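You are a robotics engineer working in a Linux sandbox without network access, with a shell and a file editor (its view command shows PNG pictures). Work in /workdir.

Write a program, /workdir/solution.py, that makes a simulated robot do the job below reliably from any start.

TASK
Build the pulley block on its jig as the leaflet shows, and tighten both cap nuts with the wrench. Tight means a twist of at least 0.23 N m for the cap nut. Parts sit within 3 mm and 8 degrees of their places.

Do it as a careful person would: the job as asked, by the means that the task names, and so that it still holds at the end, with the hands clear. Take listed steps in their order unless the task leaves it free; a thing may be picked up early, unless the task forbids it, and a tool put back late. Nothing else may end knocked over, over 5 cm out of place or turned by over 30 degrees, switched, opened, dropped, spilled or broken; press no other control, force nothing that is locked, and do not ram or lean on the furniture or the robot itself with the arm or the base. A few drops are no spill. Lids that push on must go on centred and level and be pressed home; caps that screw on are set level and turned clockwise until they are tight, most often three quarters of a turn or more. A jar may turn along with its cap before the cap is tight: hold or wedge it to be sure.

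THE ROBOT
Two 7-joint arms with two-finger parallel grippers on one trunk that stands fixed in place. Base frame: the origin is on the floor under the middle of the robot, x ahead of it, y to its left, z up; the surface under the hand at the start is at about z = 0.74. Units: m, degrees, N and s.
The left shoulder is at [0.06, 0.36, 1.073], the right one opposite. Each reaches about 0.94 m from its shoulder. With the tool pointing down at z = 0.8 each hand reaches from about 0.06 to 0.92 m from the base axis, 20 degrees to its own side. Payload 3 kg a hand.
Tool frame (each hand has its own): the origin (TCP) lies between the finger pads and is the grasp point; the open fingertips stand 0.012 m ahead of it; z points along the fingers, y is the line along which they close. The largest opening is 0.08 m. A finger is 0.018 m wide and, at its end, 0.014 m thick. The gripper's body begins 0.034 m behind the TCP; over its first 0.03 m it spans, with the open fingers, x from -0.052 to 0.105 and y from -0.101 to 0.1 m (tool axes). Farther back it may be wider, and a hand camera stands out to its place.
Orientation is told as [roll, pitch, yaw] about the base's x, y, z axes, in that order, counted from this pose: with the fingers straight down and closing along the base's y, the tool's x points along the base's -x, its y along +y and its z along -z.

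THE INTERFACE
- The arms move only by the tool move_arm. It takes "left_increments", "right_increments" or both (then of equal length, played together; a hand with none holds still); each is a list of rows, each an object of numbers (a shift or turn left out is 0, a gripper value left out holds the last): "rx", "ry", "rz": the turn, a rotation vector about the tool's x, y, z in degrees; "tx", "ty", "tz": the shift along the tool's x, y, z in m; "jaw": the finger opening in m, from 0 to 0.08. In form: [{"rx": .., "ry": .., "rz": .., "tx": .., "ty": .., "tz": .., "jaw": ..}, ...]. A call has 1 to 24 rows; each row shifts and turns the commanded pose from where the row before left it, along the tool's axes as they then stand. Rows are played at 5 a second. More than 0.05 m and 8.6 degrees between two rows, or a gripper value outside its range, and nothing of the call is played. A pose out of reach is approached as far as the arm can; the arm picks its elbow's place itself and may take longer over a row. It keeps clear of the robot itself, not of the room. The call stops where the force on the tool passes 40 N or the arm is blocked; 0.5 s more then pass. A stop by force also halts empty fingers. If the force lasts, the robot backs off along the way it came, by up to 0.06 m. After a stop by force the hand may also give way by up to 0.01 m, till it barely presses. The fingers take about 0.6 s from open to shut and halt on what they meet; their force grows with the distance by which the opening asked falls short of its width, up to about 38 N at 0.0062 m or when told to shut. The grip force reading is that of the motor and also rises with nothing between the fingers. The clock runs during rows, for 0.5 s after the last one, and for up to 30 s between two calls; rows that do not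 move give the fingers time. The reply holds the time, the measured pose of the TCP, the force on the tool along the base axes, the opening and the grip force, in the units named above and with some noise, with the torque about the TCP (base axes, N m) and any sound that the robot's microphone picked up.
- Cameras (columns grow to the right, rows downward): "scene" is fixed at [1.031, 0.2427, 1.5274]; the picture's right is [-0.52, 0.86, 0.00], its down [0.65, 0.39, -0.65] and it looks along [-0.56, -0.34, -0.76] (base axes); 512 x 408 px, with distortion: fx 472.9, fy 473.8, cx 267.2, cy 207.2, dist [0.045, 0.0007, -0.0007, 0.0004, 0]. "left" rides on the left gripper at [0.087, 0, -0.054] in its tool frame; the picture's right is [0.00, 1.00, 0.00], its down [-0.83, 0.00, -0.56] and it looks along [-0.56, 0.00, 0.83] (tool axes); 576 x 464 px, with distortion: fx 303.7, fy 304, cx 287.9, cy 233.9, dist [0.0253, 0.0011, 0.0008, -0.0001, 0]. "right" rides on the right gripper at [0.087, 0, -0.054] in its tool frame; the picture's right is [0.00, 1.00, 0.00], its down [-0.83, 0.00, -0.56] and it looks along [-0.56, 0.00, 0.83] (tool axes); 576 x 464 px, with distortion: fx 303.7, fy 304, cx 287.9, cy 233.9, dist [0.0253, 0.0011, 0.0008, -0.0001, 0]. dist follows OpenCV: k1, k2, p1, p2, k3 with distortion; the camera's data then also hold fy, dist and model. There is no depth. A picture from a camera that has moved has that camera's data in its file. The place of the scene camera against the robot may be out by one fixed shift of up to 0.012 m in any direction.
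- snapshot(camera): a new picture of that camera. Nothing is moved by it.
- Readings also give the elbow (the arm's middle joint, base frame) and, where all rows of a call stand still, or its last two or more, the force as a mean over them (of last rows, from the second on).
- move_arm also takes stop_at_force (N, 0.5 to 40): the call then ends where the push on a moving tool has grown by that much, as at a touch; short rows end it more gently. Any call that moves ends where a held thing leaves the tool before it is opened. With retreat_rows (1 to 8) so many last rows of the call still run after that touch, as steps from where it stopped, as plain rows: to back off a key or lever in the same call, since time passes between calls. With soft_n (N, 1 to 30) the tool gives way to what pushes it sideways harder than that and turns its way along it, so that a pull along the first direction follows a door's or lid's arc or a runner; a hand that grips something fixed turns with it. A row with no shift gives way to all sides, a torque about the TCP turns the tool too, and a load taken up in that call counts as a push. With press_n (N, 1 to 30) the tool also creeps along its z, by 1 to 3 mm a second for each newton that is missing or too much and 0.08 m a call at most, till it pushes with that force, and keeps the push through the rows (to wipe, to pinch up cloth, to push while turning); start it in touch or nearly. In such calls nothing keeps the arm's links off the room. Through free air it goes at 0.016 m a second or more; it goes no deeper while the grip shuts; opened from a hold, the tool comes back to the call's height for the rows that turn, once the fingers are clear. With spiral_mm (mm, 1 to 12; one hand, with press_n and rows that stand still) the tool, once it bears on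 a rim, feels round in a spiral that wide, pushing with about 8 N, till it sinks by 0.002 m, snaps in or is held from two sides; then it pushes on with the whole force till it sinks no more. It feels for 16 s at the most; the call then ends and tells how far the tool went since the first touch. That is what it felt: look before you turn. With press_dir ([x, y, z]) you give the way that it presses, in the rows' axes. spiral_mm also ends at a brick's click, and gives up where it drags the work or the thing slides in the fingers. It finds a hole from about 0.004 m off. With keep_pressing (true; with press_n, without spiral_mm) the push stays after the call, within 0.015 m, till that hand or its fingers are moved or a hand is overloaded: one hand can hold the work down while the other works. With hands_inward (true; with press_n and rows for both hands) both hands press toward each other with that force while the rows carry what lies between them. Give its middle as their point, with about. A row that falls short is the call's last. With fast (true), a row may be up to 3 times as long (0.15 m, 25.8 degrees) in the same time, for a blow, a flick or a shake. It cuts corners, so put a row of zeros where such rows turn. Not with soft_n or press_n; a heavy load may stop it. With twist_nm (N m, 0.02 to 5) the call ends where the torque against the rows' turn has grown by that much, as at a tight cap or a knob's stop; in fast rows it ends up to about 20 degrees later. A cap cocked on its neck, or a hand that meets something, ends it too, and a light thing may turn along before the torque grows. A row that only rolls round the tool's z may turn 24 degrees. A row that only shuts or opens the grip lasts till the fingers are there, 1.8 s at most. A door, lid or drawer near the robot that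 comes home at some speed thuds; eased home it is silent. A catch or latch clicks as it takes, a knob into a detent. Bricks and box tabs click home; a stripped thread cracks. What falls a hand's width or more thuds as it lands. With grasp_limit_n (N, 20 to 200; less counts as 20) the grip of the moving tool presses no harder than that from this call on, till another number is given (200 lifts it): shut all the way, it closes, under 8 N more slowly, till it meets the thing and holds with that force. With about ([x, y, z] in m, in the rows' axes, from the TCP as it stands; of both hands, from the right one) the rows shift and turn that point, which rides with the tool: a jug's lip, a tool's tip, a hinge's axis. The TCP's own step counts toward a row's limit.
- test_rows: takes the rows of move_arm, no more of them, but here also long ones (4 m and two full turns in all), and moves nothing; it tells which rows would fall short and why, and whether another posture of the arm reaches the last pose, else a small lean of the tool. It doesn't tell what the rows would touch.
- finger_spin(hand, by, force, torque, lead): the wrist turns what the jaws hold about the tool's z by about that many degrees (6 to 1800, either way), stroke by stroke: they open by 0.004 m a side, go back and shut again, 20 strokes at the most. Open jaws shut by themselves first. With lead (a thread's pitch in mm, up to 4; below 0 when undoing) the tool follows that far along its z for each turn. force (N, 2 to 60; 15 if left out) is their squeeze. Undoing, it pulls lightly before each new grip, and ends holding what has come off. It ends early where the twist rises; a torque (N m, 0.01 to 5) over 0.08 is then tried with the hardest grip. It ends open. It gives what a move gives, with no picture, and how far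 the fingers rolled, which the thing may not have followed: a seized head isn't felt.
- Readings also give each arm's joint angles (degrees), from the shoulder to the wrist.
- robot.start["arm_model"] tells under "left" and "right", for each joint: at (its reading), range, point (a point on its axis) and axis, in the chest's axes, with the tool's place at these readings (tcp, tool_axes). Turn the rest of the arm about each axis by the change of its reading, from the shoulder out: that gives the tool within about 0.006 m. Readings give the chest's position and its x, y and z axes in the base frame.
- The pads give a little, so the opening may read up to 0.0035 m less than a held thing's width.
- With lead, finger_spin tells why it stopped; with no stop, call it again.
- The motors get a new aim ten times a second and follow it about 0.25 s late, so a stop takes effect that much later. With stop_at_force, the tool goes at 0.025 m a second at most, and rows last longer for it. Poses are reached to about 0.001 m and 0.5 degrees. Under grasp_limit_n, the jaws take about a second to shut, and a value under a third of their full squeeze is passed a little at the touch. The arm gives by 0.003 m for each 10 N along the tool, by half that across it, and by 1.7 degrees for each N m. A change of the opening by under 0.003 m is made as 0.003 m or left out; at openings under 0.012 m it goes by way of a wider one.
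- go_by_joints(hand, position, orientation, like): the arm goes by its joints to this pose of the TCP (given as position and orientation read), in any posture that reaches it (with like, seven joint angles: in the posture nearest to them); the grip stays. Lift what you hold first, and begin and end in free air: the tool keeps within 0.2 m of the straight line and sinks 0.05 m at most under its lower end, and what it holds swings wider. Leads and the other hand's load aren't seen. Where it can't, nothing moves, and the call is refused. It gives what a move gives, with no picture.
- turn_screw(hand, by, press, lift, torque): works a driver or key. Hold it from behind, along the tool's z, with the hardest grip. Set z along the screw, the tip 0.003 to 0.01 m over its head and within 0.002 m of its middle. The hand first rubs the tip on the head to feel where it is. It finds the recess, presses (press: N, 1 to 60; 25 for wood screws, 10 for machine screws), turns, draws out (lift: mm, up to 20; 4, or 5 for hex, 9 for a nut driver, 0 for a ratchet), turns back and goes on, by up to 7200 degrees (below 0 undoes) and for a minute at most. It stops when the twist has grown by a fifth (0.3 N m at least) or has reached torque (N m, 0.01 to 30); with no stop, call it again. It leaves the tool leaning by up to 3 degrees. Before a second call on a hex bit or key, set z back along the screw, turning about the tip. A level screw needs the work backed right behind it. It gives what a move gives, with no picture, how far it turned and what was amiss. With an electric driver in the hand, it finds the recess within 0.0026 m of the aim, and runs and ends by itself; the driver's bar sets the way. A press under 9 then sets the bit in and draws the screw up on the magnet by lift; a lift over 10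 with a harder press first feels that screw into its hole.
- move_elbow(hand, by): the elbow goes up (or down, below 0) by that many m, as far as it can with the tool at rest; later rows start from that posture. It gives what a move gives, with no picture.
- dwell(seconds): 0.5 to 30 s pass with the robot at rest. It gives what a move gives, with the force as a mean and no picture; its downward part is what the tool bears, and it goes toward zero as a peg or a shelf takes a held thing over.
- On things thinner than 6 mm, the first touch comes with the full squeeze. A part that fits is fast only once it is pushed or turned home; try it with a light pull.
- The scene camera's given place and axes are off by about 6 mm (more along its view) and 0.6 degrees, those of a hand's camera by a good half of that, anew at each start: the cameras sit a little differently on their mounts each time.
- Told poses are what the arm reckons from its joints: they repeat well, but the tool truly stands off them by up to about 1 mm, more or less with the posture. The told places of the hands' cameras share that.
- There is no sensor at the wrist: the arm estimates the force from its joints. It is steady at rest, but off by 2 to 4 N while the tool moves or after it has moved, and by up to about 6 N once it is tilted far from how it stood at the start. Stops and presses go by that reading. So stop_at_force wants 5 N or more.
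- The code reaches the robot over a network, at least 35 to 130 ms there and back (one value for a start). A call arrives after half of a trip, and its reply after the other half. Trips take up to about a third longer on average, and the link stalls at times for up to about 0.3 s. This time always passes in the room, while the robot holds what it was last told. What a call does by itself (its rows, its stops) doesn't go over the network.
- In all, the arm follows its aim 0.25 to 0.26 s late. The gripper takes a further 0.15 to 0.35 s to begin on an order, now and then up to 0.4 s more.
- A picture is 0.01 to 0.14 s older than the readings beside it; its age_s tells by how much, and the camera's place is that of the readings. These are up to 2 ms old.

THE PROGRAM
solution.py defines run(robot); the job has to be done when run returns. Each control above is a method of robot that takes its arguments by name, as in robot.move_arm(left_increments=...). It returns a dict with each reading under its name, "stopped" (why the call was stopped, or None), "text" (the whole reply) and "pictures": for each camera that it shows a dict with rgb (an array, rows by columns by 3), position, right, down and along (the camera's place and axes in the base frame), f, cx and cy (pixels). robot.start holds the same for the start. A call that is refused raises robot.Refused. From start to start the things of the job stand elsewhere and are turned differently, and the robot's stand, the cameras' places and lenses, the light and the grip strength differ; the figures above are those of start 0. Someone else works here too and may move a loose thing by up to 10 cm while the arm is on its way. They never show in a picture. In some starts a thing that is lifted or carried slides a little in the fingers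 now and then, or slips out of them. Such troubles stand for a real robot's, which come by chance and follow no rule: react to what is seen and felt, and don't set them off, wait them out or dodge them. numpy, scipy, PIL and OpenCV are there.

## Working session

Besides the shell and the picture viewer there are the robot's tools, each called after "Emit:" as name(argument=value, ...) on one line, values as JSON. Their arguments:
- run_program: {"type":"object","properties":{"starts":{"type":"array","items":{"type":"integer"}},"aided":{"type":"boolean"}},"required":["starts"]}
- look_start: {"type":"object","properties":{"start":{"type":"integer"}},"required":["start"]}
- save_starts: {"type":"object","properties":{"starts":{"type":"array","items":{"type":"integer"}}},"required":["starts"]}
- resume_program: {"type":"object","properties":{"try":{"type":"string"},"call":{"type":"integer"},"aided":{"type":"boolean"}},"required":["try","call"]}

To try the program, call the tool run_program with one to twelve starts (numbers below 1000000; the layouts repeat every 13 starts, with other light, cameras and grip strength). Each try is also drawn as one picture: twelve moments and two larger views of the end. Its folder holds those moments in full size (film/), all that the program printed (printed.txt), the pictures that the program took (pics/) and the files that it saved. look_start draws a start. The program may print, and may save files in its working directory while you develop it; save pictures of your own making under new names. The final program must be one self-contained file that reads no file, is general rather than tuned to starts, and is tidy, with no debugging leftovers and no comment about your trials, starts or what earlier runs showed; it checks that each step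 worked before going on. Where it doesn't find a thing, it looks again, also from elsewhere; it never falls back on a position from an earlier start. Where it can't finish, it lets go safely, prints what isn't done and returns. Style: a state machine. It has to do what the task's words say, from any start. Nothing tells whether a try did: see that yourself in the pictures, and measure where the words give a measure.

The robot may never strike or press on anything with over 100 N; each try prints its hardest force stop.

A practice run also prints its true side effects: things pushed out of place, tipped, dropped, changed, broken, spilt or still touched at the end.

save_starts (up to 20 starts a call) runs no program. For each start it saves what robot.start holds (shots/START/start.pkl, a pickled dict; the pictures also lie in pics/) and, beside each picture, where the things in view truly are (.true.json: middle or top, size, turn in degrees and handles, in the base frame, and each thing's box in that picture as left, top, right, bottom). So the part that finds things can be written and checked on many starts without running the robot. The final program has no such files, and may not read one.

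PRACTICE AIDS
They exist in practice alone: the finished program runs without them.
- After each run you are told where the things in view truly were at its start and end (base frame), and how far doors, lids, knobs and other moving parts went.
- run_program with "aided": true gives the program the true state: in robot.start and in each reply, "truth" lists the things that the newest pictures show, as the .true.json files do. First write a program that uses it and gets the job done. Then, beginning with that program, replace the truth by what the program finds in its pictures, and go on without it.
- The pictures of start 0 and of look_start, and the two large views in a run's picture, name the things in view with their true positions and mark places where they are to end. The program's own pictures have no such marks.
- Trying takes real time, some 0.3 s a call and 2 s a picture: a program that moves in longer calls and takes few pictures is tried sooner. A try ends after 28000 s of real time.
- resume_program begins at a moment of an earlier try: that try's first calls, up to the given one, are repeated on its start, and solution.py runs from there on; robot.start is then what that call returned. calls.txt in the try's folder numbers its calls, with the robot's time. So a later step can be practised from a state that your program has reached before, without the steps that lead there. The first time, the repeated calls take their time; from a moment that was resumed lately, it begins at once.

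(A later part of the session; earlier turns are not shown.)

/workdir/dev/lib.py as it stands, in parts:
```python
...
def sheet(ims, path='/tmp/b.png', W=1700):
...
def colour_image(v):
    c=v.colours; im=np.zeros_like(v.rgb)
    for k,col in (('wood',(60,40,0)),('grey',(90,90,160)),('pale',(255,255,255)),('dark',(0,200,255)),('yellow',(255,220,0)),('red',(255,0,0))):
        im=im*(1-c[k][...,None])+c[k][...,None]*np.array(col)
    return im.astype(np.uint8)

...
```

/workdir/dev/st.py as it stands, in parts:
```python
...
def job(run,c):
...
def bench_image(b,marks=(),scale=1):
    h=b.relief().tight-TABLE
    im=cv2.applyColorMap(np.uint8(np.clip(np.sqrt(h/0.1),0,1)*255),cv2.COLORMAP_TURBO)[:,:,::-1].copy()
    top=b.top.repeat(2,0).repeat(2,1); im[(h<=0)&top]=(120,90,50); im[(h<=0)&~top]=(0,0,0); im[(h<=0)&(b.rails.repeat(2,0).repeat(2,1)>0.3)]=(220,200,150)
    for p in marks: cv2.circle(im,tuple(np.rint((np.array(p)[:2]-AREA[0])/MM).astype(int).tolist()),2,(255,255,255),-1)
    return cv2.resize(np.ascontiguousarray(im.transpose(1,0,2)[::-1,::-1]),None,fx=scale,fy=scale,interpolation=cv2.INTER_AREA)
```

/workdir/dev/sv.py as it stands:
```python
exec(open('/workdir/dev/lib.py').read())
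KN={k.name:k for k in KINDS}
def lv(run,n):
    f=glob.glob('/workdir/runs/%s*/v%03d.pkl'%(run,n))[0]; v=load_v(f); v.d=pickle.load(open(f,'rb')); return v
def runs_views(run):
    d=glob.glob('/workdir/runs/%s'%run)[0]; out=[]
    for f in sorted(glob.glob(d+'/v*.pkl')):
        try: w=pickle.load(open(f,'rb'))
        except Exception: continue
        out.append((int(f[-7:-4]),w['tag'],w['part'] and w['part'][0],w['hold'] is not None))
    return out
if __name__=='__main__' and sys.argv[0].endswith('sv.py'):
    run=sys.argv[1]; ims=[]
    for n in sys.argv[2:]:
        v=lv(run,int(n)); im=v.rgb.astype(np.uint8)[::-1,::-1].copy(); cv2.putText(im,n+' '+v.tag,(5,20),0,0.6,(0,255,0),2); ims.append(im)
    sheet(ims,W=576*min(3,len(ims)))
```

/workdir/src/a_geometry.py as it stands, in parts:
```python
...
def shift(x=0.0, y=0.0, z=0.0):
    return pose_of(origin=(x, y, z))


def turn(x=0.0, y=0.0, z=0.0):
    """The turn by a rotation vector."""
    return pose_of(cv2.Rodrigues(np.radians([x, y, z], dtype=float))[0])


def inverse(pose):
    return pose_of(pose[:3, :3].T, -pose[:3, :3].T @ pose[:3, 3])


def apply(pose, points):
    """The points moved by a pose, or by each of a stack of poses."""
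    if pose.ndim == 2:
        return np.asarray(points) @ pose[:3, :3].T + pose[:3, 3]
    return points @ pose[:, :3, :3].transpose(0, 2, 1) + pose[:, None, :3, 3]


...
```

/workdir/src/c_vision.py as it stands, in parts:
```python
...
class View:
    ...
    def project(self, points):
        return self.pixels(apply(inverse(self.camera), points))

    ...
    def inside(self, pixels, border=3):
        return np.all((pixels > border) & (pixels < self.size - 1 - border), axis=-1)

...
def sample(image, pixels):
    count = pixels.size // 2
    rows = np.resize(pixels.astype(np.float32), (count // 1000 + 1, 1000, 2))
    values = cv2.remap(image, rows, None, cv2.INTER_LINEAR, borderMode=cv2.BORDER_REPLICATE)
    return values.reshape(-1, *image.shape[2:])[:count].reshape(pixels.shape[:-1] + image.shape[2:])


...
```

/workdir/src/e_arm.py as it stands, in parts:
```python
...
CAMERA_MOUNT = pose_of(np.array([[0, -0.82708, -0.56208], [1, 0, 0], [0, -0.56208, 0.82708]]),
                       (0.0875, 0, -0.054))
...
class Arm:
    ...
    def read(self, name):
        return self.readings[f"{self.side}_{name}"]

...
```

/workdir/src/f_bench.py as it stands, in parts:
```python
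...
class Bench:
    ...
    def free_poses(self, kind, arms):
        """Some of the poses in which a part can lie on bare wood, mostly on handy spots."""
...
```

```bash
cd /workdir && grep -c SURVEY runs/025*/log.txt; grep -n " ! " runs/025_start21/log.txt runs/025_start4/log.txt| cut -c1-250; cat > /tmp/t.py <<'E'
exec(open('/workdir/dev/st.py').read())
ims=[]
for r in ('025_start16','025_start21','025_start23'):
    cs=sorted(glob.glob('/workdir/runs/%s/c0*.pkl'%r)); c=int(cs[1 if '16' in r else -1][-8:-4])
    j=job(r,c); ims.append(bench_image(j.bench,scale=0.42)); print(r,c,j.bench.top.sum(),len(j.bench.free_poses(collar,j.arms)))
for n in (94,95): ims.append(lv('025_start23',n).rgb.astype(np.uint8)[::-1,::-1])
ims.append(lv('025_start16',18).rgb.astype(np.uint8)[::-1,::-1])
sheet(ims,W=1730)
E
python /tmp/t.py
```

```text
runs/025_start16/log.txt:8
runs/025_start21/log.txt:1
runs/025_start23/log.txt:3
runs/025_start4/log.txt:1
runs/025_start21/log.txt:16:      ! 61 move_arm ['stop_at_force'] stopped in row 8 (right hand): touch
runs/025_start21/log.txt:27:      ! 85 move_arm ['stop_at_force'] stopped in row 17 (right hand): touch
runs/025_start21/log.txt:29:      ! 86 move_arm ['press_n'] the right tool went since the first touch: [0.0004, 0.0001, 0.0] | stopped in row 3 (right hand): it sank and bears again, or is held from two sides
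runs/025_start21/log.txt:52:      ! 142 move_arm ['stop_at_force'] stopped in row 6 (right hand): touch
runs/025_start21/log.txt:83:      ! 219 move_arm ['stop_at_force'] stopped in row 23 (right hand): the force on the tool passed its limit at 40 N (the readings are from after the stop)
runs/025_start21/log.txt:142:      ! 358 finger_spin ['hand'] fingers rolled: 890.0 | strokes: 6
runs/025_start21/log.txt:143:      ! 359 finger_spin ['hand'] fingers rolled: 900.0 | strokes: 6
runs/025_start21/log.txt:144:      ! 360 finger_spin ['hand'] fingers rolled: 328.0 | strokes: 6 | stopped: the twist at the wrist rose to the torque asked for
runs/025_start21/log.txt:145:      ! 361 finger_spin ['hand'] fingers rolled: 2.0 | strokes: 2 | stopped: the twist at the wrist rose to the torque asked for
runs/025_start21/log.txt:146:      ! 362 finger_spin ['hand'] fingers rolled: 1.0 | strokes: 2 | stopped: the twist at the wrist rose to the torque asked for
runs/025_start21/log.txt:167:      ! 416 move_arm ['stop_at_force'] stopped in row 7 (left hand): touch
runs/025_start21/log.txt:174:      ! 429 finger_spin ['hand'] fingers rolled: 881.0 | strokes: 8
runs/025_start21/log.txt:175:      ! 430 finger_spin ['hand'] fingers rolled: 900.0 | strokes: 6
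runs/025_start21/log.txt:176:      ! 431 finger_spin ['hand'] fingers rolled: 313.0 | strokes: 4 | stopped: the twist at the wrist rose to the torque asked for
runs/025_start21/log.txt:177:      ! 432 finger_spin ['hand'] fingers rolled: 23.0 | strokes: 2 | stopped: the twist at the wrist rose to the torque asked for
runs/025_start21/log.txt:178:      ! 433 finger_spin ['hand'] fingers rolled: 2.0 | strokes: 2 | stopped: the twist at the wrist rose to the torque asked for
runs/025_start4/log.txt:16:      ! 64 move_arm ['stop_at_force'] stopped in row 11 (right hand): touch
runs/025_start4/log.txt:18:      ! 65 move_arm ['press_n'] the right tool went since the first touch: [-0.0002, -0.0003, 0.0] | stopped in row 3 (right hand): it sank and bears again, or is held from two sides
runs/025_start4/log.txt:71:      ! 186 move_arm ['stop_at_force'] stopped in row 11 (right hand): touch
runs/025_start4/log.txt:73:      ! 187 move_arm ['press_n'] the right tool went since the first touch: [-0.0007, -0.0001, 0.0] | stopped in row 3 (right hand): it sank and bears again, or is held from two sides
runs/025_start4/log.txt:87:      ! 221 move_arm ['stop_at_force'] stopped in row 21 (right hand): touch
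runs/025_start4/log.txt:136:      ! 325 move_elbow ['hand'] right hand out of reach, approached as far as the arm can: row 1
runs/025_start4/log.txt:144:      ! 342 finger_spin ['hand'] fingers rolled: 860.0 | strokes: 6
runs/025_start4/log.txt:145:      ! 343 finger_spin ['hand'] fingers rolled: 910.0 | strokes: 6
runs/025_start4/log.txt:146:      ! 344 finger_spin ['hand'] fingers rolled: 334.0 | strokes: 4 | stopped: the twist at the wrist rose to the torque asked for
runs/025_start4/log.txt:147:      ! 345 finger_spin ['hand'] fingers rolled: 2.0 | strokes: 2 | stopped: the twist at the wrist rose to the torque asked for
runs/025_start4/log.txt:148:      ! 346 finger_spin ['hand'] fingers rolled: 2.0 | strokes: 2 | stopped: the twist at the wrist rose to the torque asked for
runs/025_start4/log.txt:170:      ! 403 move_arm ['stop_at_force'] stopped in row 6 (right hand): touch
runs/025_start4/log.txt:177:      ! 417 finger_spin ['hand'] fingers rolled: 1060.0 | strokes: 7
runs/025_start4/log.txt:178:      ! 418 finger_spin ['hand'] fingers rolled: 900.0 | strokes: 6
runs/025_start4/log.txt:179:      ! 419 finger_spin ['hand'] fingers rolled: 136.0 | strokes: 3 | stopped: the twist at the wrist rose to the torque asked for
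runs/025_start4/log.txt:180:      ! 420 finger_spin ['hand'] fingers rolled: 1.0 | strokes: 2 | stopped: the twist at the wrist rose to the torque asked for
runs/025_start4/log.txt:181:      ! 421 finger_spin ['hand'] fingers rolled: 1.0 | strokes: 2 | stopped: the twist at the wrist rose to the torque asked for
runs/025_start4/log.txt:192:      ! 451 move_arm ['stop_at_force'] stopped in row 5 (right hand): touch
025_start16 69 25451 0
025_start21 439 109274 500
025_start23 267 108556 500
```

View /tmp/b.png

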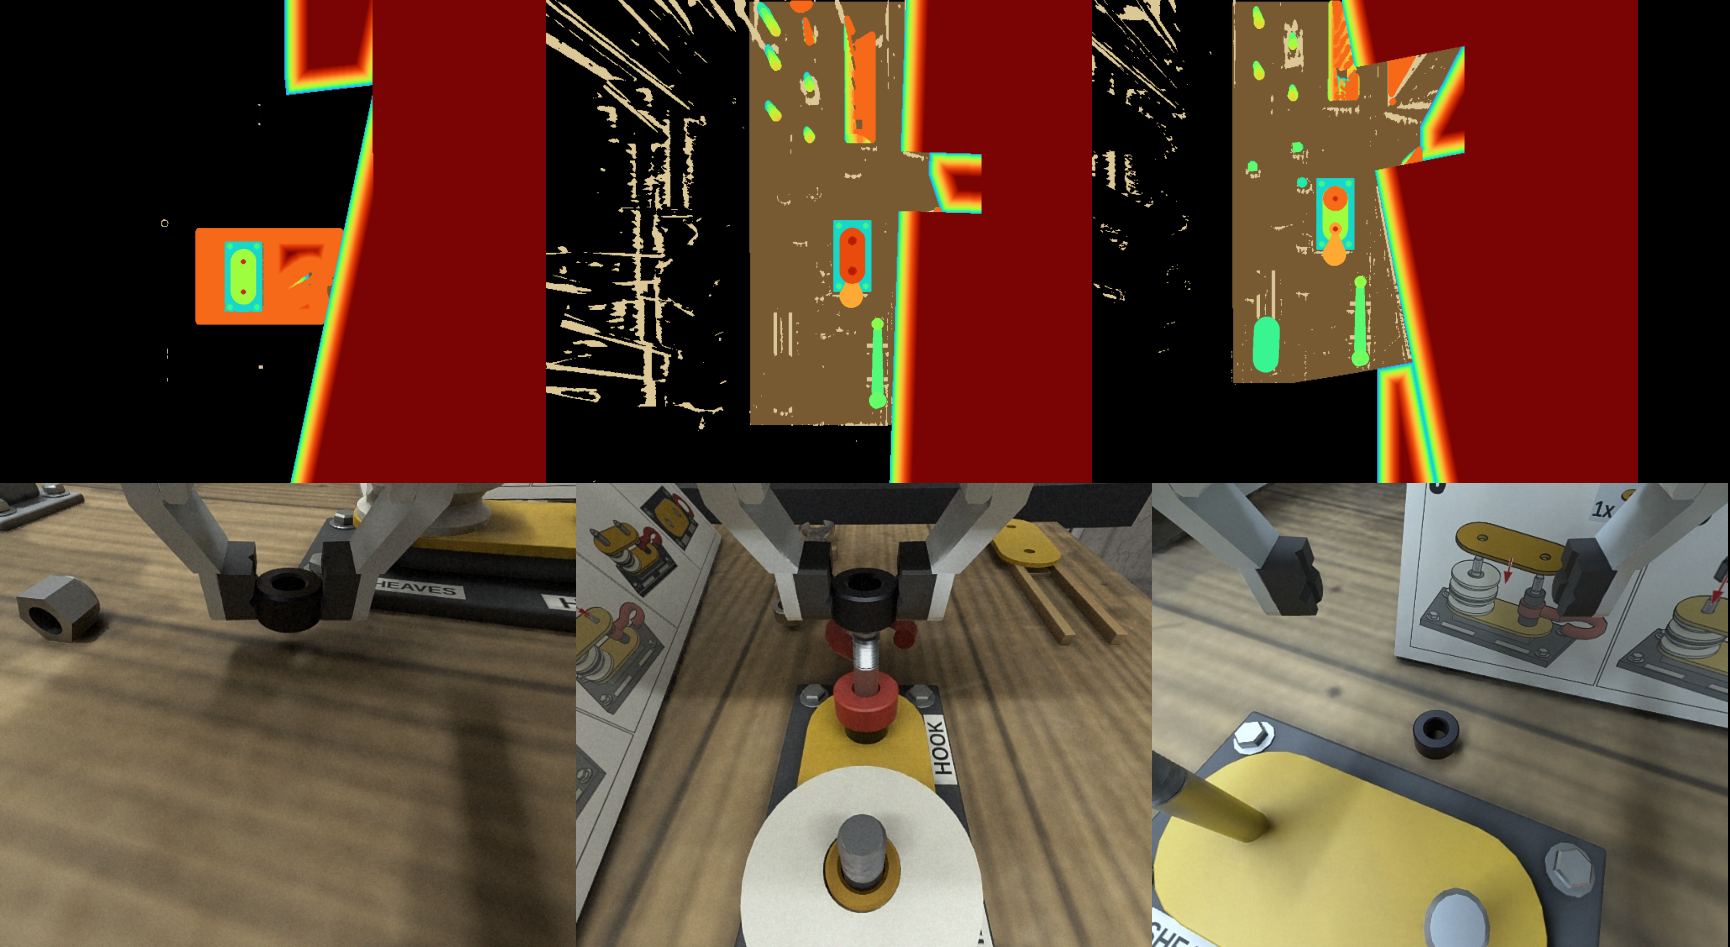

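```bash
cd /workdir && cat > /tmp/t.py <<'E'
exec(open('/workdir/dev/st.py').read())
ims=[]
for n in list(range(1,30,2)):
    v=lv('025_start16',n)
    logs=np.log(v.smooth+10); tones=np.dstack([logs[...,0]-logs[...,1],logs[...,2]-logs[...,1],logs.mean(-1)]); warmth=tones[...,0]-tones[...,1]
    woody=(warmth>0.3)&(warmth<0.85)&(tones[...,0]<0.35)
    jig=shift(.59,.02,.74)@turn(z=180); g=np.array([[x,y,0] for x in np.arange(-.3,.3,.005) for y in np.arange(-.22,.06,.005) if abs(x)>.12 or abs(y)>.08])
    px=v.project(apply(jig,g)); px=px[v.inside(px)]
    print(n,v.tag,'L' if np.linalg.norm((inverse(v.tool)@v.camera)[:3,3]-CAMERA_MOUNT[:3,3])<0.0015 else 'R',woody.mean().round(2),np.median(tones[woody],0).round(2),np.median(sample(tones,px),0).round(2),len(px))
    if n in (9,15,19,21,23,27): ims+= [cv2.resize(i.astype(np.uint8)[::-1,::-1],None,fx=.5,fy=.5) for i in (v.rgb,colour_image(v))]
sheet(ims,W=1730)
E
python /tmp/t.py
```

```text
1 prepare L 0.06 [ 0.04 -0.41  5.21] [ 0.02 -0.13  5.09] 3231
3 prepare L 0.1 [ 0.08 -0.52  5.02] [ 0.05 -0.16  4.77] 849
5 prepare L 0.63 [ 0.16 -0.23  5.03] [ 0.15 -0.22  5.11] 2926
7 prepare L 0.68 [ 0.17 -0.25  4.92] [ 0.16 -0.24  4.95] 3971
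9 survey R 0.46 [ 0.16 -0.23  4.94] [ 0.16 -0.21  4.97] 3011
11 survey R 0.65 [ 0.16 -0.23  4.99] [ 0.16 -0.23  5.1 ] 3701
13 survey R 0.58 [ 0.16 -0.23  5.04] [ 0.15 -0.22  5.09] 1731
15 survey R 0.47 [ 0.16 -0.23  4.96] [ 0.16 -0.23  5.  ] 2602
17 inspect L 0.11 [ 0.08 -0.51  4.84] [ 0.03 -0.13  5.06] 588
19 inspect L 0.18 [ 0.08 -0.66  5.07] [ 0.06 -0.19  4.65] 93
21 survey L 0.08 [ 0.06 -0.4   5.04] [ 0.04 -0.16  4.89] 2084
23 survey L 0.01 [ 0.09 -0.55  4.69] [ 0.03 -0.14  5.11] 2306
25 survey L 0.03 [ 0.08 -0.62  4.98] [ 0.02 -0.13  4.94] 4886
27 survey L 0.04 [ 0.08 -0.6   5.13] [ 0.03 -0.12  5.04] 1856
29 survey L 0.06 [ 0.05 -0.37  5.02] [ 0.03 -0.14  5.04] 3885
```

View /tmp/b.png

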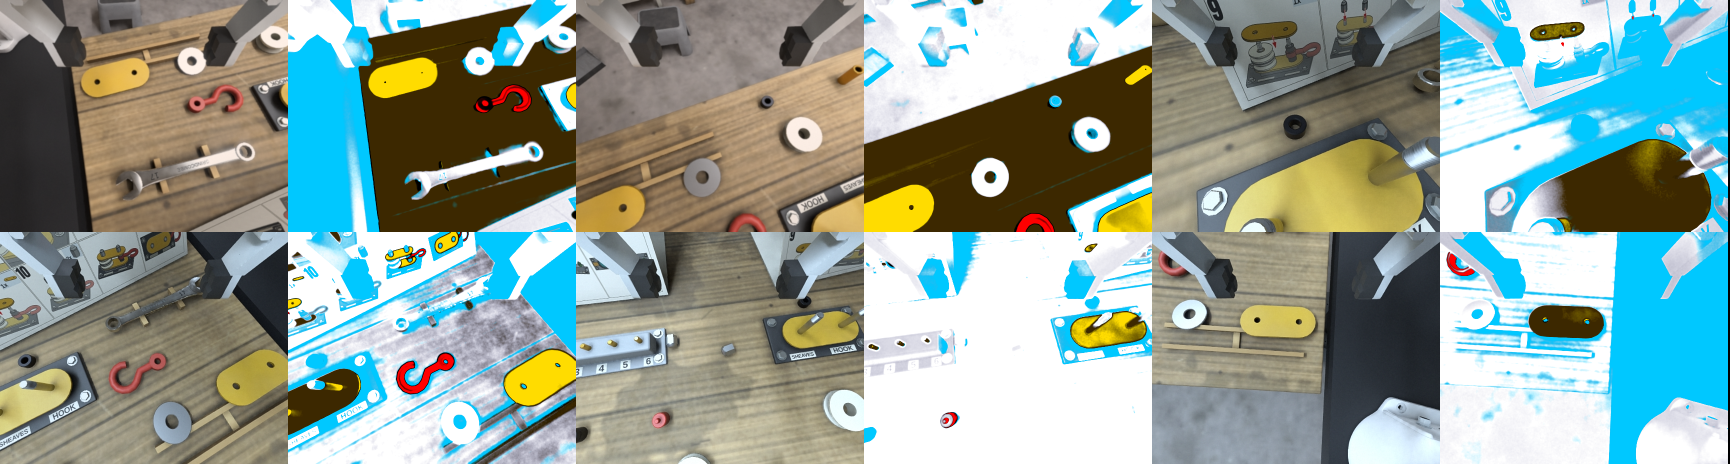

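```bash
cd /workdir && ls && wc -l src/*.py && cat src/a_geometry.py src/b_shapes.py
```

```text
__pycache__
dev
pics
runs
shots
solution.py
src
start0
   285 src/a_geometry.py
   205 src/b_shapes.py
   221 src/c_vision.py
   425 src/d_finding.py
   231 src/e_arm.py
   117 src/f_bench.py
   161 src/g_plan.py
   554 src/h_job.py
  2199 total
import copy
import itertools
from collections import Counter
from dataclasses import dataclass, replace
from enum import Enum, auto
from functools import cached_property

import cv2
import numpy as np
from scipy import ndimage
from scipy.spatial.transform import Rotation

MM = 0.001
EYE = np.eye(4)
UP = np.array([0.0, 0.0, 1.0])
DOWN = np.diag([-1.0, 1.0, -1.0, 1.0])     # the tool's axes with the fingers straight down
CHANCE = np.random.default_rng(0)


# ---------------------------------------------------------------------------
# Poses (4 x 4 matrices; metres and degrees)
# ---------------------------------------------------------------------------

def pose_of(axes=np.eye(3), origin=(0, 0, 0)):
    pose = np.eye(4)
    pose[:3, :3], pose[:3, 3] = axes, origin
    return pose


def shift(x=0.0, y=0.0, z=0.0):
    return pose_of(origin=(x, y, z))


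def turn(x=0.0, y=0.0, z=0.0):
    """The turn by a rotation vector."""
    return pose_of(cv2.Rodrigues(np.radians([x, y, z], dtype=float))[0])


def inverse(pose):
    return pose_of(pose[:3, :3].T, -pose[:3, :3].T @ pose[:3, 3])


def apply(pose, points):
    """The points moved by a pose, or by each of a stack of poses."""
    if pose.ndim == 2:
        return np.asarray(points) @ pose[:3, :3].T + pose[:3, 3]
    return points @ pose[:, :3, :3].transpose(0, 2, 1) + pose[:, None, :3, 3]


def steps_as_poses(steps):
    """A stack of poses from rows of a shift and a rotation vector."""
    poses = np.tile(EYE, (len(steps), 1, 1))
    poses[:, :3, :3] = Rotation.from_rotvec(steps[:, 3:], degrees=True).as_matrix()
    poses[:, :3, 3] = steps[:, :3]
    return poses


def grid_of(reach, spacing):
    """All steps on a grid that reaches so far to both sides, in each of six ways."""
    axes = [np.arange(-np.ceil(far / gap), np.ceil(far / gap) + 1) * gap
            for far, gap in zip(reach, spacing)]
    return np.stack(np.meshgrid(*axes, indexing="ij"), -1).reshape(-1, len(axes))


def nudged(pose, step):
    """The pose shifted by step[:3] and turned by step[3:], in its own axes."""
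    return pose @ shift(*step[:3]) @ turn(*step[3:6])


def step_between(first, second):
    """The step with which nudged() leads from the first pose to the second."""
    change = inverse(first) @ second
    return np.r_[change[:3, 3], Rotation.from_matrix(change[:3, :3]).as_rotvec(degrees=True)]


def is_near(first, second, within, angle):
    miss = step_between(first, second)
    return np.linalg.norm(miss[:3]) < within and np.linalg.norm(miss[3:]) < angle


def unit(vectors):
    return vectors / (np.linalg.norm(vectors, axis=-1, keepdims=True) + 1e-12)


def wrap(angle, period=360.0):
    return (angle + period / 2) % period - period / 2


def heading(vector):
    return float(np.degrees(np.arctan2(vector[1], vector[0])))


def tilt_of(pose):
    """The angle between the pose's z axis and the vertical."""
    return np.degrees(np.arccos(np.clip(pose[..., 2, 2], -1, 1)))


def apart(first, second):
    """The level distance between two poses."""
    return float(np.linalg.norm(first[:2, 3] - second[:2, 3]))


# ---------------------------------------------------------------------------
# Solids: each tells its edges as seen from a point, and the distance to it
# ---------------------------------------------------------------------------

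def arc(radius, start, end, centre=(0, 0), count=24):
    angles = np.radians(np.linspace(start, end, count))
    return np.c_[np.cos(angles), np.sin(angles)] * radius + centre


def circle(diameter, centre=(0, 0), count=40):
    return arc(diameter / 2, 0, 360, centre, count + 1)[:-1]


def rectangle(x0, x1, y0, y1):
    return np.array([[x0, y0], [x1, y0], [x1, y1], [x0, y1]], float)


def stadium(length, width):
    reach = (length - width) / 2
    return np.vstack([arc(width / 2, -90, 90, (reach, 0)), arc(width / 2, 90, 270, (-reach, 0))])


def along_line(corners, spacing):
    """Evenly spread points on a polyline, and its direction at each."""
    sides = np.diff(corners, axis=0)
    ends = np.cumsum(np.linalg.norm(sides, axis=1))
    count = max(int(ends[-1] / spacing), 1)
    at = (np.arange(count) + 0.5) * ends[-1] / count
    index = np.searchsorted(ends, at)
    ways = unit(sides[index])
    return corners[index + 1] - ways * (ends[index] - at)[:, None], ways


class Prism:
    """An outline (anticlockwise, in mm) with holes, drawn out from low to high."""

    def __init__(self, outline, low, high, holes=(), shows="top bottom sides", spacing=2.0):
        self.loops = [np.asarray(loop, float) * MM for loop in (outline, *holes)]
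        self.low, self.high = low * MM, high * MM
        self.shows, self.spacing = shows, spacing * MM

    @cached_property
    def rims(self):
        points, ways = [np.zeros((0, 3))], [np.zeros((0, 3))]
        for name, z in (("top", self.high), ("bottom", self.low)):
            for loop in self.loops if name in self.shows else ():
                flat, way = along_line(np.vstack([loop, loop[:1]]), self.spacing)
                points.append(np.c_[flat, np.full(len(flat), z)])
                ways.append(np.c_[way, np.zeros(len(flat))])
        return np.vstack(points), np.vstack(ways)

    def edges(self, eye):
        points, ways = self.rims
        if "sides" not in self.shows:
            return points, ways
        loop = self.loops[0]
        sides = unit(np.roll(loop, -1, 0) - loop)
        facing = np.sum(sides[:, ::-1] * [1, -1] * (eye[:2] - loop), axis=1) > 0
        sharp = np.sum(sides * np.roll(sides, 1, 0), axis=1) < 0.7
        feet = loop[(facing != np.roll(facing, 1)) | (sharp & facing)]
        heights = along_line(np.array([[self.low], [self.high]]), self.spacing)[0]
        upright = np.c_[np.repeat(feet, len(heights), 0), np.tile(heights, (len(feet), 1))]
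        return np.vstack([points, upright]), np.vstack([ways, np.tile(UP, (len(upright), 1))])

    @cached_property
    def field(self):
        """The signed distance to the outline on a grid: corner, cell and values."""
        corner = self.loops[0].min(0) - 0.02
        extent = self.loops[0].max(0) + 0.02 - corner
        cell = max(0.2 * MM, extent.max() / 700)
        mask = np.zeros((extent[::-1] / cell).astype(int) + 1, np.uint8)
        cv2.fillPoly(mask, [np.round((loop - corner) / cell * 16).astype(np.int32)
                            for loop in self.loops], 1, shift=4)
        outside, inside = (cv2.distanceTransform(m, cv2.DIST_L2, 5) for m in (1 - mask, mask))
        return corner, cell, (outside - inside + mask) * cell

    def distance(self, points):
        corner, cell, values = self.field
        at = (points[..., :2] - corner) / cell
        index = np.clip(np.rint(at), 0, np.array(values.shape[::-1]) - 1).astype(int)
        level = values[index[..., 1], index[..., 0]]
        level = level + np.maximum(np.linalg.norm(at - index, axis=-1) - 1, 0) * cell
        upright = np.maximum(self.low - points[..., 2], points[..., 2] - self.high)
        return np.where((level > 0) & (upright > 0), np.hypot(level, upright),
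                        np.maximum(level, upright))

    def hull(self, spacing):
        """Points spread over the outer walls."""
        loop = self.loops[0]
        flat = along_line(np.vstack([loop, loop[:1]]), spacing)[0]
        if len(loop) < 10:
            flat = np.vstack([flat, loop])
        heights = np.linspace(self.low, self.high, int((self.high - self.low) / spacing) + 2)
        return np.vstack([np.c_[flat, np.full(len(flat), z)] for z in heights])


class Tube:
    """A round bar bent along a level line (mm)."""

    def __init__(self, line, height, diameter):
        self.line = np.c_[line, np.full(len(line), height)] * MM
        self.radius = diameter / 2 * MM
        self.points, self.ways = along_line(self.line, 2 * MM)

    def edges(self, eye):
        out = unit(np.cross(self.ways, self.points - eye)) * self.radius
        return np.vstack([self.points + out, self.points - out]), np.vstack([self.ways] * 2)

    def distance(self, points):
        squares = (np.sum(points ** 2, -1)[..., None] - 2 * points @ self.points.T
                   + np.sum(self.points ** 2, -1))
        return np.sqrt(np.maximum(squares.min(-1), 0)) - self.radius

    def hull(self, spacing):
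        points, ways = along_line(self.line, spacing)
        out = np.cross(ways, UP)
        return np.vstack([points + way * self.radius for way in (out, -out, UP, -UP)])


class Lines:
    """Edges that show on a surface (polylines, mm); they have no bulk."""

    def __init__(self, *lines, spacing=1.0):
        parts = [along_line(np.asarray(line, float) * MM, spacing * MM) for line in lines]
        self.points, self.ways = map(np.vstack, zip(*parts))

    def edges(self, eye):
        return self.points, self.ways

    def distance(self, points):
        return np.full(points.shape[:-1], np.inf)

    def hull(self, spacing):
        return self.points[:1]


class Placed:
    """A solid at a pose of its own."""

    def __init__(self, solid, pose):
        self.solid, self.pose, self.back = solid, pose, inverse(pose)

    def edges(self, eye):
        points, ways = self.solid.edges(apply(self.back, eye))
        return apply(self.pose, points), ways @ self.pose[:3, :3].T

    def distance(self, points):
        return self.solid.distance(apply(self.back, points))

    def hull(self, spacing):
        return apply(self.pose, self.solid.hull(spacing))


class Shape:
    """Several solids in one frame."""

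    def __init__(self, *solids):
        self.solids = solids

    def edges(self, eye):
        return tuple(map(np.vstack, zip(*(solid.edges(eye) for solid in self.solids))))

    @cached_property
    def corners(self):
        """For each solid, points that span it."""
        return [solid.hull(4 * MM) for solid in self.solids]

    @cached_property
    def hull(self):
        return np.vstack(self.corners)

    @cached_property
    def bounds(self):
        return self.hull.min(0), self.hull.max(0)

    def distance(self, points, within=0.05):
        """Signed distances; those beyond `within` are only lower bounds."""
        low, high = self.bounds
        gaps = np.max(np.maximum(low - points, points - high), axis=-1)
        near = gaps < within
        if near.any():
            gaps[near] = np.min([solid.distance(points[near]) for solid in self.solids], axis=0)
        return gaps


# ---------------------------------------------------------------------------
# The shapes of the things (mm). A part's origin is the middle of its underside.
# ---------------------------------------------------------------------------

TABLE = 0.74
STUD_SPAN = 36 * MM
STUD_TOP = 79.3 * MM
RAIL_HEIGHT = 10 * MM
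LEAFLET_SLOPE, LEAFLET_TOP = 1.72, 0.27
BOARD_TOP = 0.41        # the height of the board at the back of the bench
ALONG_X = pose_of(np.array([[0, 0, 1], [1, 0, 0], [0, 1, 0]]))     # outline in y and z
ALONG_Y = pose_of(np.array([[1, 0, 0], [0, 0, -1], [0, 1, 0]]))    # outline in x and z


def ring(diameter, hole, low, high, **options):
    return Prism(circle(diameter), low, high, [circle(hole)], **options)


def hexagon(across_flats):
    return circle(across_flats / np.cos(np.pi / 6), count=6)


def wrench_shape():
    along = np.array([12, 25, 40, 60, 110, 140, 165])
    half = np.array([18.5, 16, 16.2, 16.2, 17.8, 20, 26]) / 2
    handle = np.vstack([np.c_[along, -half], np.c_[along, half][::-1]])
    slot = [[16.8, -8.6], [-3, -8.6], [-7.1, 0], [-3, 8.6], [16.8, 8.6]]
    head = Prism(np.vstack([arc(19.4, 50, 310), slot]), -3, 2.5, shows="top")
    socket = arc(9.65, 0, 360, count=13)
    return Shape(Prism(circle(26.15), -5.1, 6, [socket[:-1]], shows="top", spacing=1),
                 Lines(np.c_[socket, np.full(13, -5.1)], np.c_[arc(13.9, 45, 315), np.full(24, 4.9)]),
                 Prism(handle, -2.6, 1, shows="top"),
                 Placed(head, shift(182.2 * MM, 0.5 * MM) @ turn(z=15.4)))


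JIG = Shape(
    Prism(rectangle(-84, 84, -44, 44), 0, 8.2, shows="top", spacing=4),
    Prism(stadium(129.7, 58), 8.2, 23.5, shows="top", spacing=3),
    *[Prism(rectangle(x - 22, x + 22, -43.6, -32.4), 0, 8.5, shows="top", spacing=3)
      for x in (-36, 36)],
    *[Prism(circle(9.8, (x, 0)), 23.5, 78, shows="sides") for x in (-36, 36)],
    *[Prism(circle(7.9, (x, 0)), 78, 79.1, shows="top", spacing=1) for x in (-36, 36)])
BOLTS = Shape(*[Prism(outline + (x, y), 8, top, shows="top") for x in (-72.2, 72.2) for y in (-32, 32)
                for outline, top in ((circle(17.7), 8.7), (hexagon(10.5), 14.6))])
LEAFLET = Shape(Placed(Prism(rectangle(-210, 210, 0, 300), -3, 0, shows="top", spacing=6),
                       shift(z=6 * MM) @ turn(x=59.7)))
LEAFLET_FOOT = Shape(Prism(rectangle(-210, 210, 0, 30), 0, 6))
SLEEVE = Shape(ring(17.8, 11.5, 0, 36.4, spacing=1))
SHEAVE = Shape(ring(56.2, 18.5, 13.9, 16.4, shows="top"), ring(46, 18.5, 0, 14, shows=""),
               Prism(circle(56.2), 0, 2.5, shows="top"))
DISC = Shape(ring(55.8, 20.1, 0, 3, shows="top"))
COLLAR = Shape(ring(21.9, 11.6, 0.5, 11.1, spacing=1))
HOOK = Shape(ring(27.2, 11.3, 0, 13, spacing=1.5),
             Tube(np.vstack([[[12, 0], [33, 0]], arc(20.8, 132.5, -117.5, (60.3, -2.1))]), 6.5, 12))
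PLATE = Shape(Prism(stadium(130.2, 58.2), 0, 4, [circle(10.7, (x, 0)) for x in (-36, 36)],
                    shows="top"))
NUT = Shape(Prism(hexagon(17), 0, 16.2, [circle(10.3)], spacing=1),
            Prism(circle(16.4), 16.2, 18, shows="top", spacing=1),
            Prism(circle(10.6), 18, 21.4, shows="top", spacing=1))
WRENCH = wrench_shape()

BITE = 5 * MM           # how far ahead of the TCP the pads take hold
FINGER = Shape(Placed(Prism([[0, 10], [0, -6], [4, -7], [12, -36], [28, -36], [25, -24],
                             [14.5, -4], [14.5, 10]], -9, 9), ALONG_X))
FINGER_BULK = Placed(Prism([[0, 12], [0, -34], [27, -34], [26, -24], [14.5, -4], [14.5, 12]], -9, 9),
                     ALONG_X).hull(4 * MM)
HAND_BULK = np.vstack([
    Placed(Prism([[-21, -34], [21, -34], [21, -35], [-21, -35]], -94, 94), ALONG_Y).hull(8 * MM),
    Placed(Prism([[-26, -43], [26, -43], [31, -105], [-31, -105]], -102, 102), ALONG_Y).hull(0.02),
    Placed(Prism([[-53, -37], [-26, -37], [-26, -85], [-53, -85]], -16, 16), ALONG_Y).hull(9 * MM),
    Placed(Prism([[28, -84], [70, -51], [89, -38], [109, -69], [90, -84]], -18, 18),
           ALONG_Y).hull(9 * MM),
    Prism(circle(120), -290, -105).hull(0.04)])


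def fingers_at(tool, opening):
    return [(FINGER, tool @ turn(z=side) @ shift(y=opening / 2)) for side in (0, 180)]


def hand_points(*openings):
    """Points on the outside of the hand, with its fingers at each of these openings."""
    return np.vstack([HAND_BULK] + [(FINGER_BULK + [0, opening / 2, 0]) * [1, side, 1]
                                    for opening in openings for side in (-1, 1)])


def finger_marks(opening):
    """The edges of the pads that the hand's own camera sees."""
    lines = np.array([[[8.6, 9.63, -4], [8.6, 9.63, 7]], [[9.07, 1, 9.69], [9.07, 8.5, 9.69]],
                      [[-6, 8.28, -5.28], [6, 8.28, -5.28]], [[-8.85, 1, -5.1], [-8.85, 7, -5.1]],
                      [[8.7, 14.43, -3], [8.7, 14.43, 7]]]) + [0, opening / 2 / MM, 0]
    return Shape(Lines(*lines, *(lines * [1, -1, 1])))


# ---------------------------------------------------------------------------
# The kinds of part
# ---------------------------------------------------------------------------

def on_side(radius, length):
    return shift(z=radius * MM) @ turn(y=90) @ shift(z=-length / 2 * MM) @ turn(z=90)


def twins(step, height=None):
    """The turns about the z axis by steps and, given a part's height, the same upside down."""
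    flips = [EYE] if height is None else [EYE, shift(z=height * MM) @ turn(x=180)]
    return np.array([flip @ turn(z=yaw) for flip in flips for yaw in range(0, 360, step)])


@dataclass(frozen=True, eq=False)
class Grip:
    frame: np.ndarray   # in the part's frame: where the pads bear; they close along its y axis
    width: float
    cost: float
    firm: bool          # a grip that is not firm serves only for moving the part about the table
    play: float = 9 * MM    # by how much the fingers open wider than that
    give: float = 4 * MM    # by how much they may shut beyond it
    slack: float = 5.5 * MM     # how much higher they still hold well

    @property
    def opening(self):
        return self.width + self.play


def grips(width, places, yaws, cost=0.0, firm=True, **more):
    return tuple(Grip(shift(x * MM, 0, z * MM) @ turn(z=yaw), width * MM, cost, firm, **more)
                 for x, z in places for yaw in yaws)


@dataclass(frozen=True, eq=False)
class Kind:
    name: str
    shape: Shape
    colour: str
    level: float        # the height at which it shows best on a map
    far_share: float    # the share of its edges that a survey's pictures show at the least
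    share: float        # the same for pictures from close by
    period: float       # the turn about its z axis that brings it onto itself; 0 if it is round
    twins: np.ndarray   # the ways in which it may be put on its stud
    grips: tuple
    rests: tuple = (EYE,)       # the ways in which it comes to rest on the table
    rises: tuple = ()           # how much higher it may lie, on rails or rests
    play: tuple = (0.3 * MM, 0.3, 0.3)      # how far it may be off these: in height, roll and pitch

    @cached_property
    def centre(self):
        return np.mean(self.shape.bounds, axis=0)

    @cached_property
    def reach(self):
        """How far it extends from its middle."""
        return np.linalg.norm(self.shape.hull - self.centre, axis=1).max()

    @cached_property
    def centred_rests(self):
        """The rests, each with the part's middle over the origin."""
        return np.array([shift(*-apply(rest, self.centre)[:2]) @ rest for rest in self.rests])

    def shows_yaw(self, pose):
        return self.period > 0 or 45 < tilt_of(pose) < 135


ALL_ROUND = range(0, 360, 15)
HANDLE = {"play": 14 * MM, "slack": 1.5 * MM}
plate = Kind("cheek plate", PLATE, "yellow", 8 * MM, 0.55, 0.55, 180, twins(180),
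             grips(58, [(0, 2)], (0, 180)) + grips(58, [(-22, 2), (22, 2)], (0, 180), 1, False),
             rises=(5 * MM, 10 * MM), play=(3 * MM, 4, 2))
wrench = Kind("wrench", WRENCH, "grey", 15 * MM, 0.42, 0.4, 360, twins(60),
              grips(17.5, [(72, 0)], [0], **HANDLE) + grips(17.5, [(60, 0)], [0], 1, **HANDLE)
              + grips(17.5, [(72, 0), (92, 0), (112, 0)], (0, 180), 0.3, False, **HANDLE),
              (shift(z=5.2 * MM),), rises=(12 * MM,), play=(1.5 * MM, 1, 2))
hook = Kind("hook", HOOK, "red", 8 * MM, 0.42, 0.42, 360, twins(360, 13),
            grips(27, [(0, 6.5)], (0, 180)) + grips(27, [(0, 6.5)], (-30, 30, 150, 210), 1),
            (EYE, shift(z=13 * MM) @ turn(x=180)))
sheave = Kind("sheave", SHEAVE, "pale", 15 * MM, 0.62, 0.6, 0, twins(15),
              grips(56, [(0, 11)], ALL_ROUND))
disc = Kind("disc", DISC, "grey", 8 * MM, 0.55, 0.5, 0, twins(15), grips(56, [(0, 1.5)], ALL_ROUND),
            rises=(5 * MM, 10 * MM), play=(3 * MM, 4, 4))
sleeve = Kind("sleeve", SLEEVE, "yellow", 15 * MM, 0.54, 0.48, 0, twins(15, 36.4),
              grips(18, [(0, 25), (0, 11.4)], ALL_ROUND), (EYE, on_side(8.9, 36.4)))
collar = Kind("collar", COLLAR, "dark", 8 * MM, 0.55, 0.47, 0, twins(15, 11.6),
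              grips(22, [(0, 5.8)], ALL_ROUND) + grips(22, [(0, 9.5)], ALL_ROUND, 1.5),
              (EYE, on_side(10.9, 11.6)))
nut = Kind("cap nut", NUT, "pale", 15 * MM, 0.25, 0.32, 60, twins(15),
           grips(17, [(0, 10)], range(0, 360, 60)) + grips(19, [(0, 10)], range(30, 360, 60), 1)
           + tuple(Grip(turn(z=yaw) @ shift(aside * MM, 0, 10.7 * MM) @ turn(x=side), 21.5 * MM,
                        2 + aside / 10, False)
                   for yaw, aside in ((0, 0), (0, 6), (180, 6)) for side in (-90, 90)),
           (on_side(8.5, 21), EYE))
KINDS = plate, wrench, hook, sheave, disc, sleeve, collar, nut      # the plainest to see come first


@dataclass(eq=False)
class Part:
    kind: Kind
    pose: np.ndarray
    fallen: bool = False    # whether it may lie askew, or on top of something

    @property
    def body(self):
        return self.kind.shape, self.pose

    @property
    def middle(self):
        return apply(self.pose, self.kind.centre)
```

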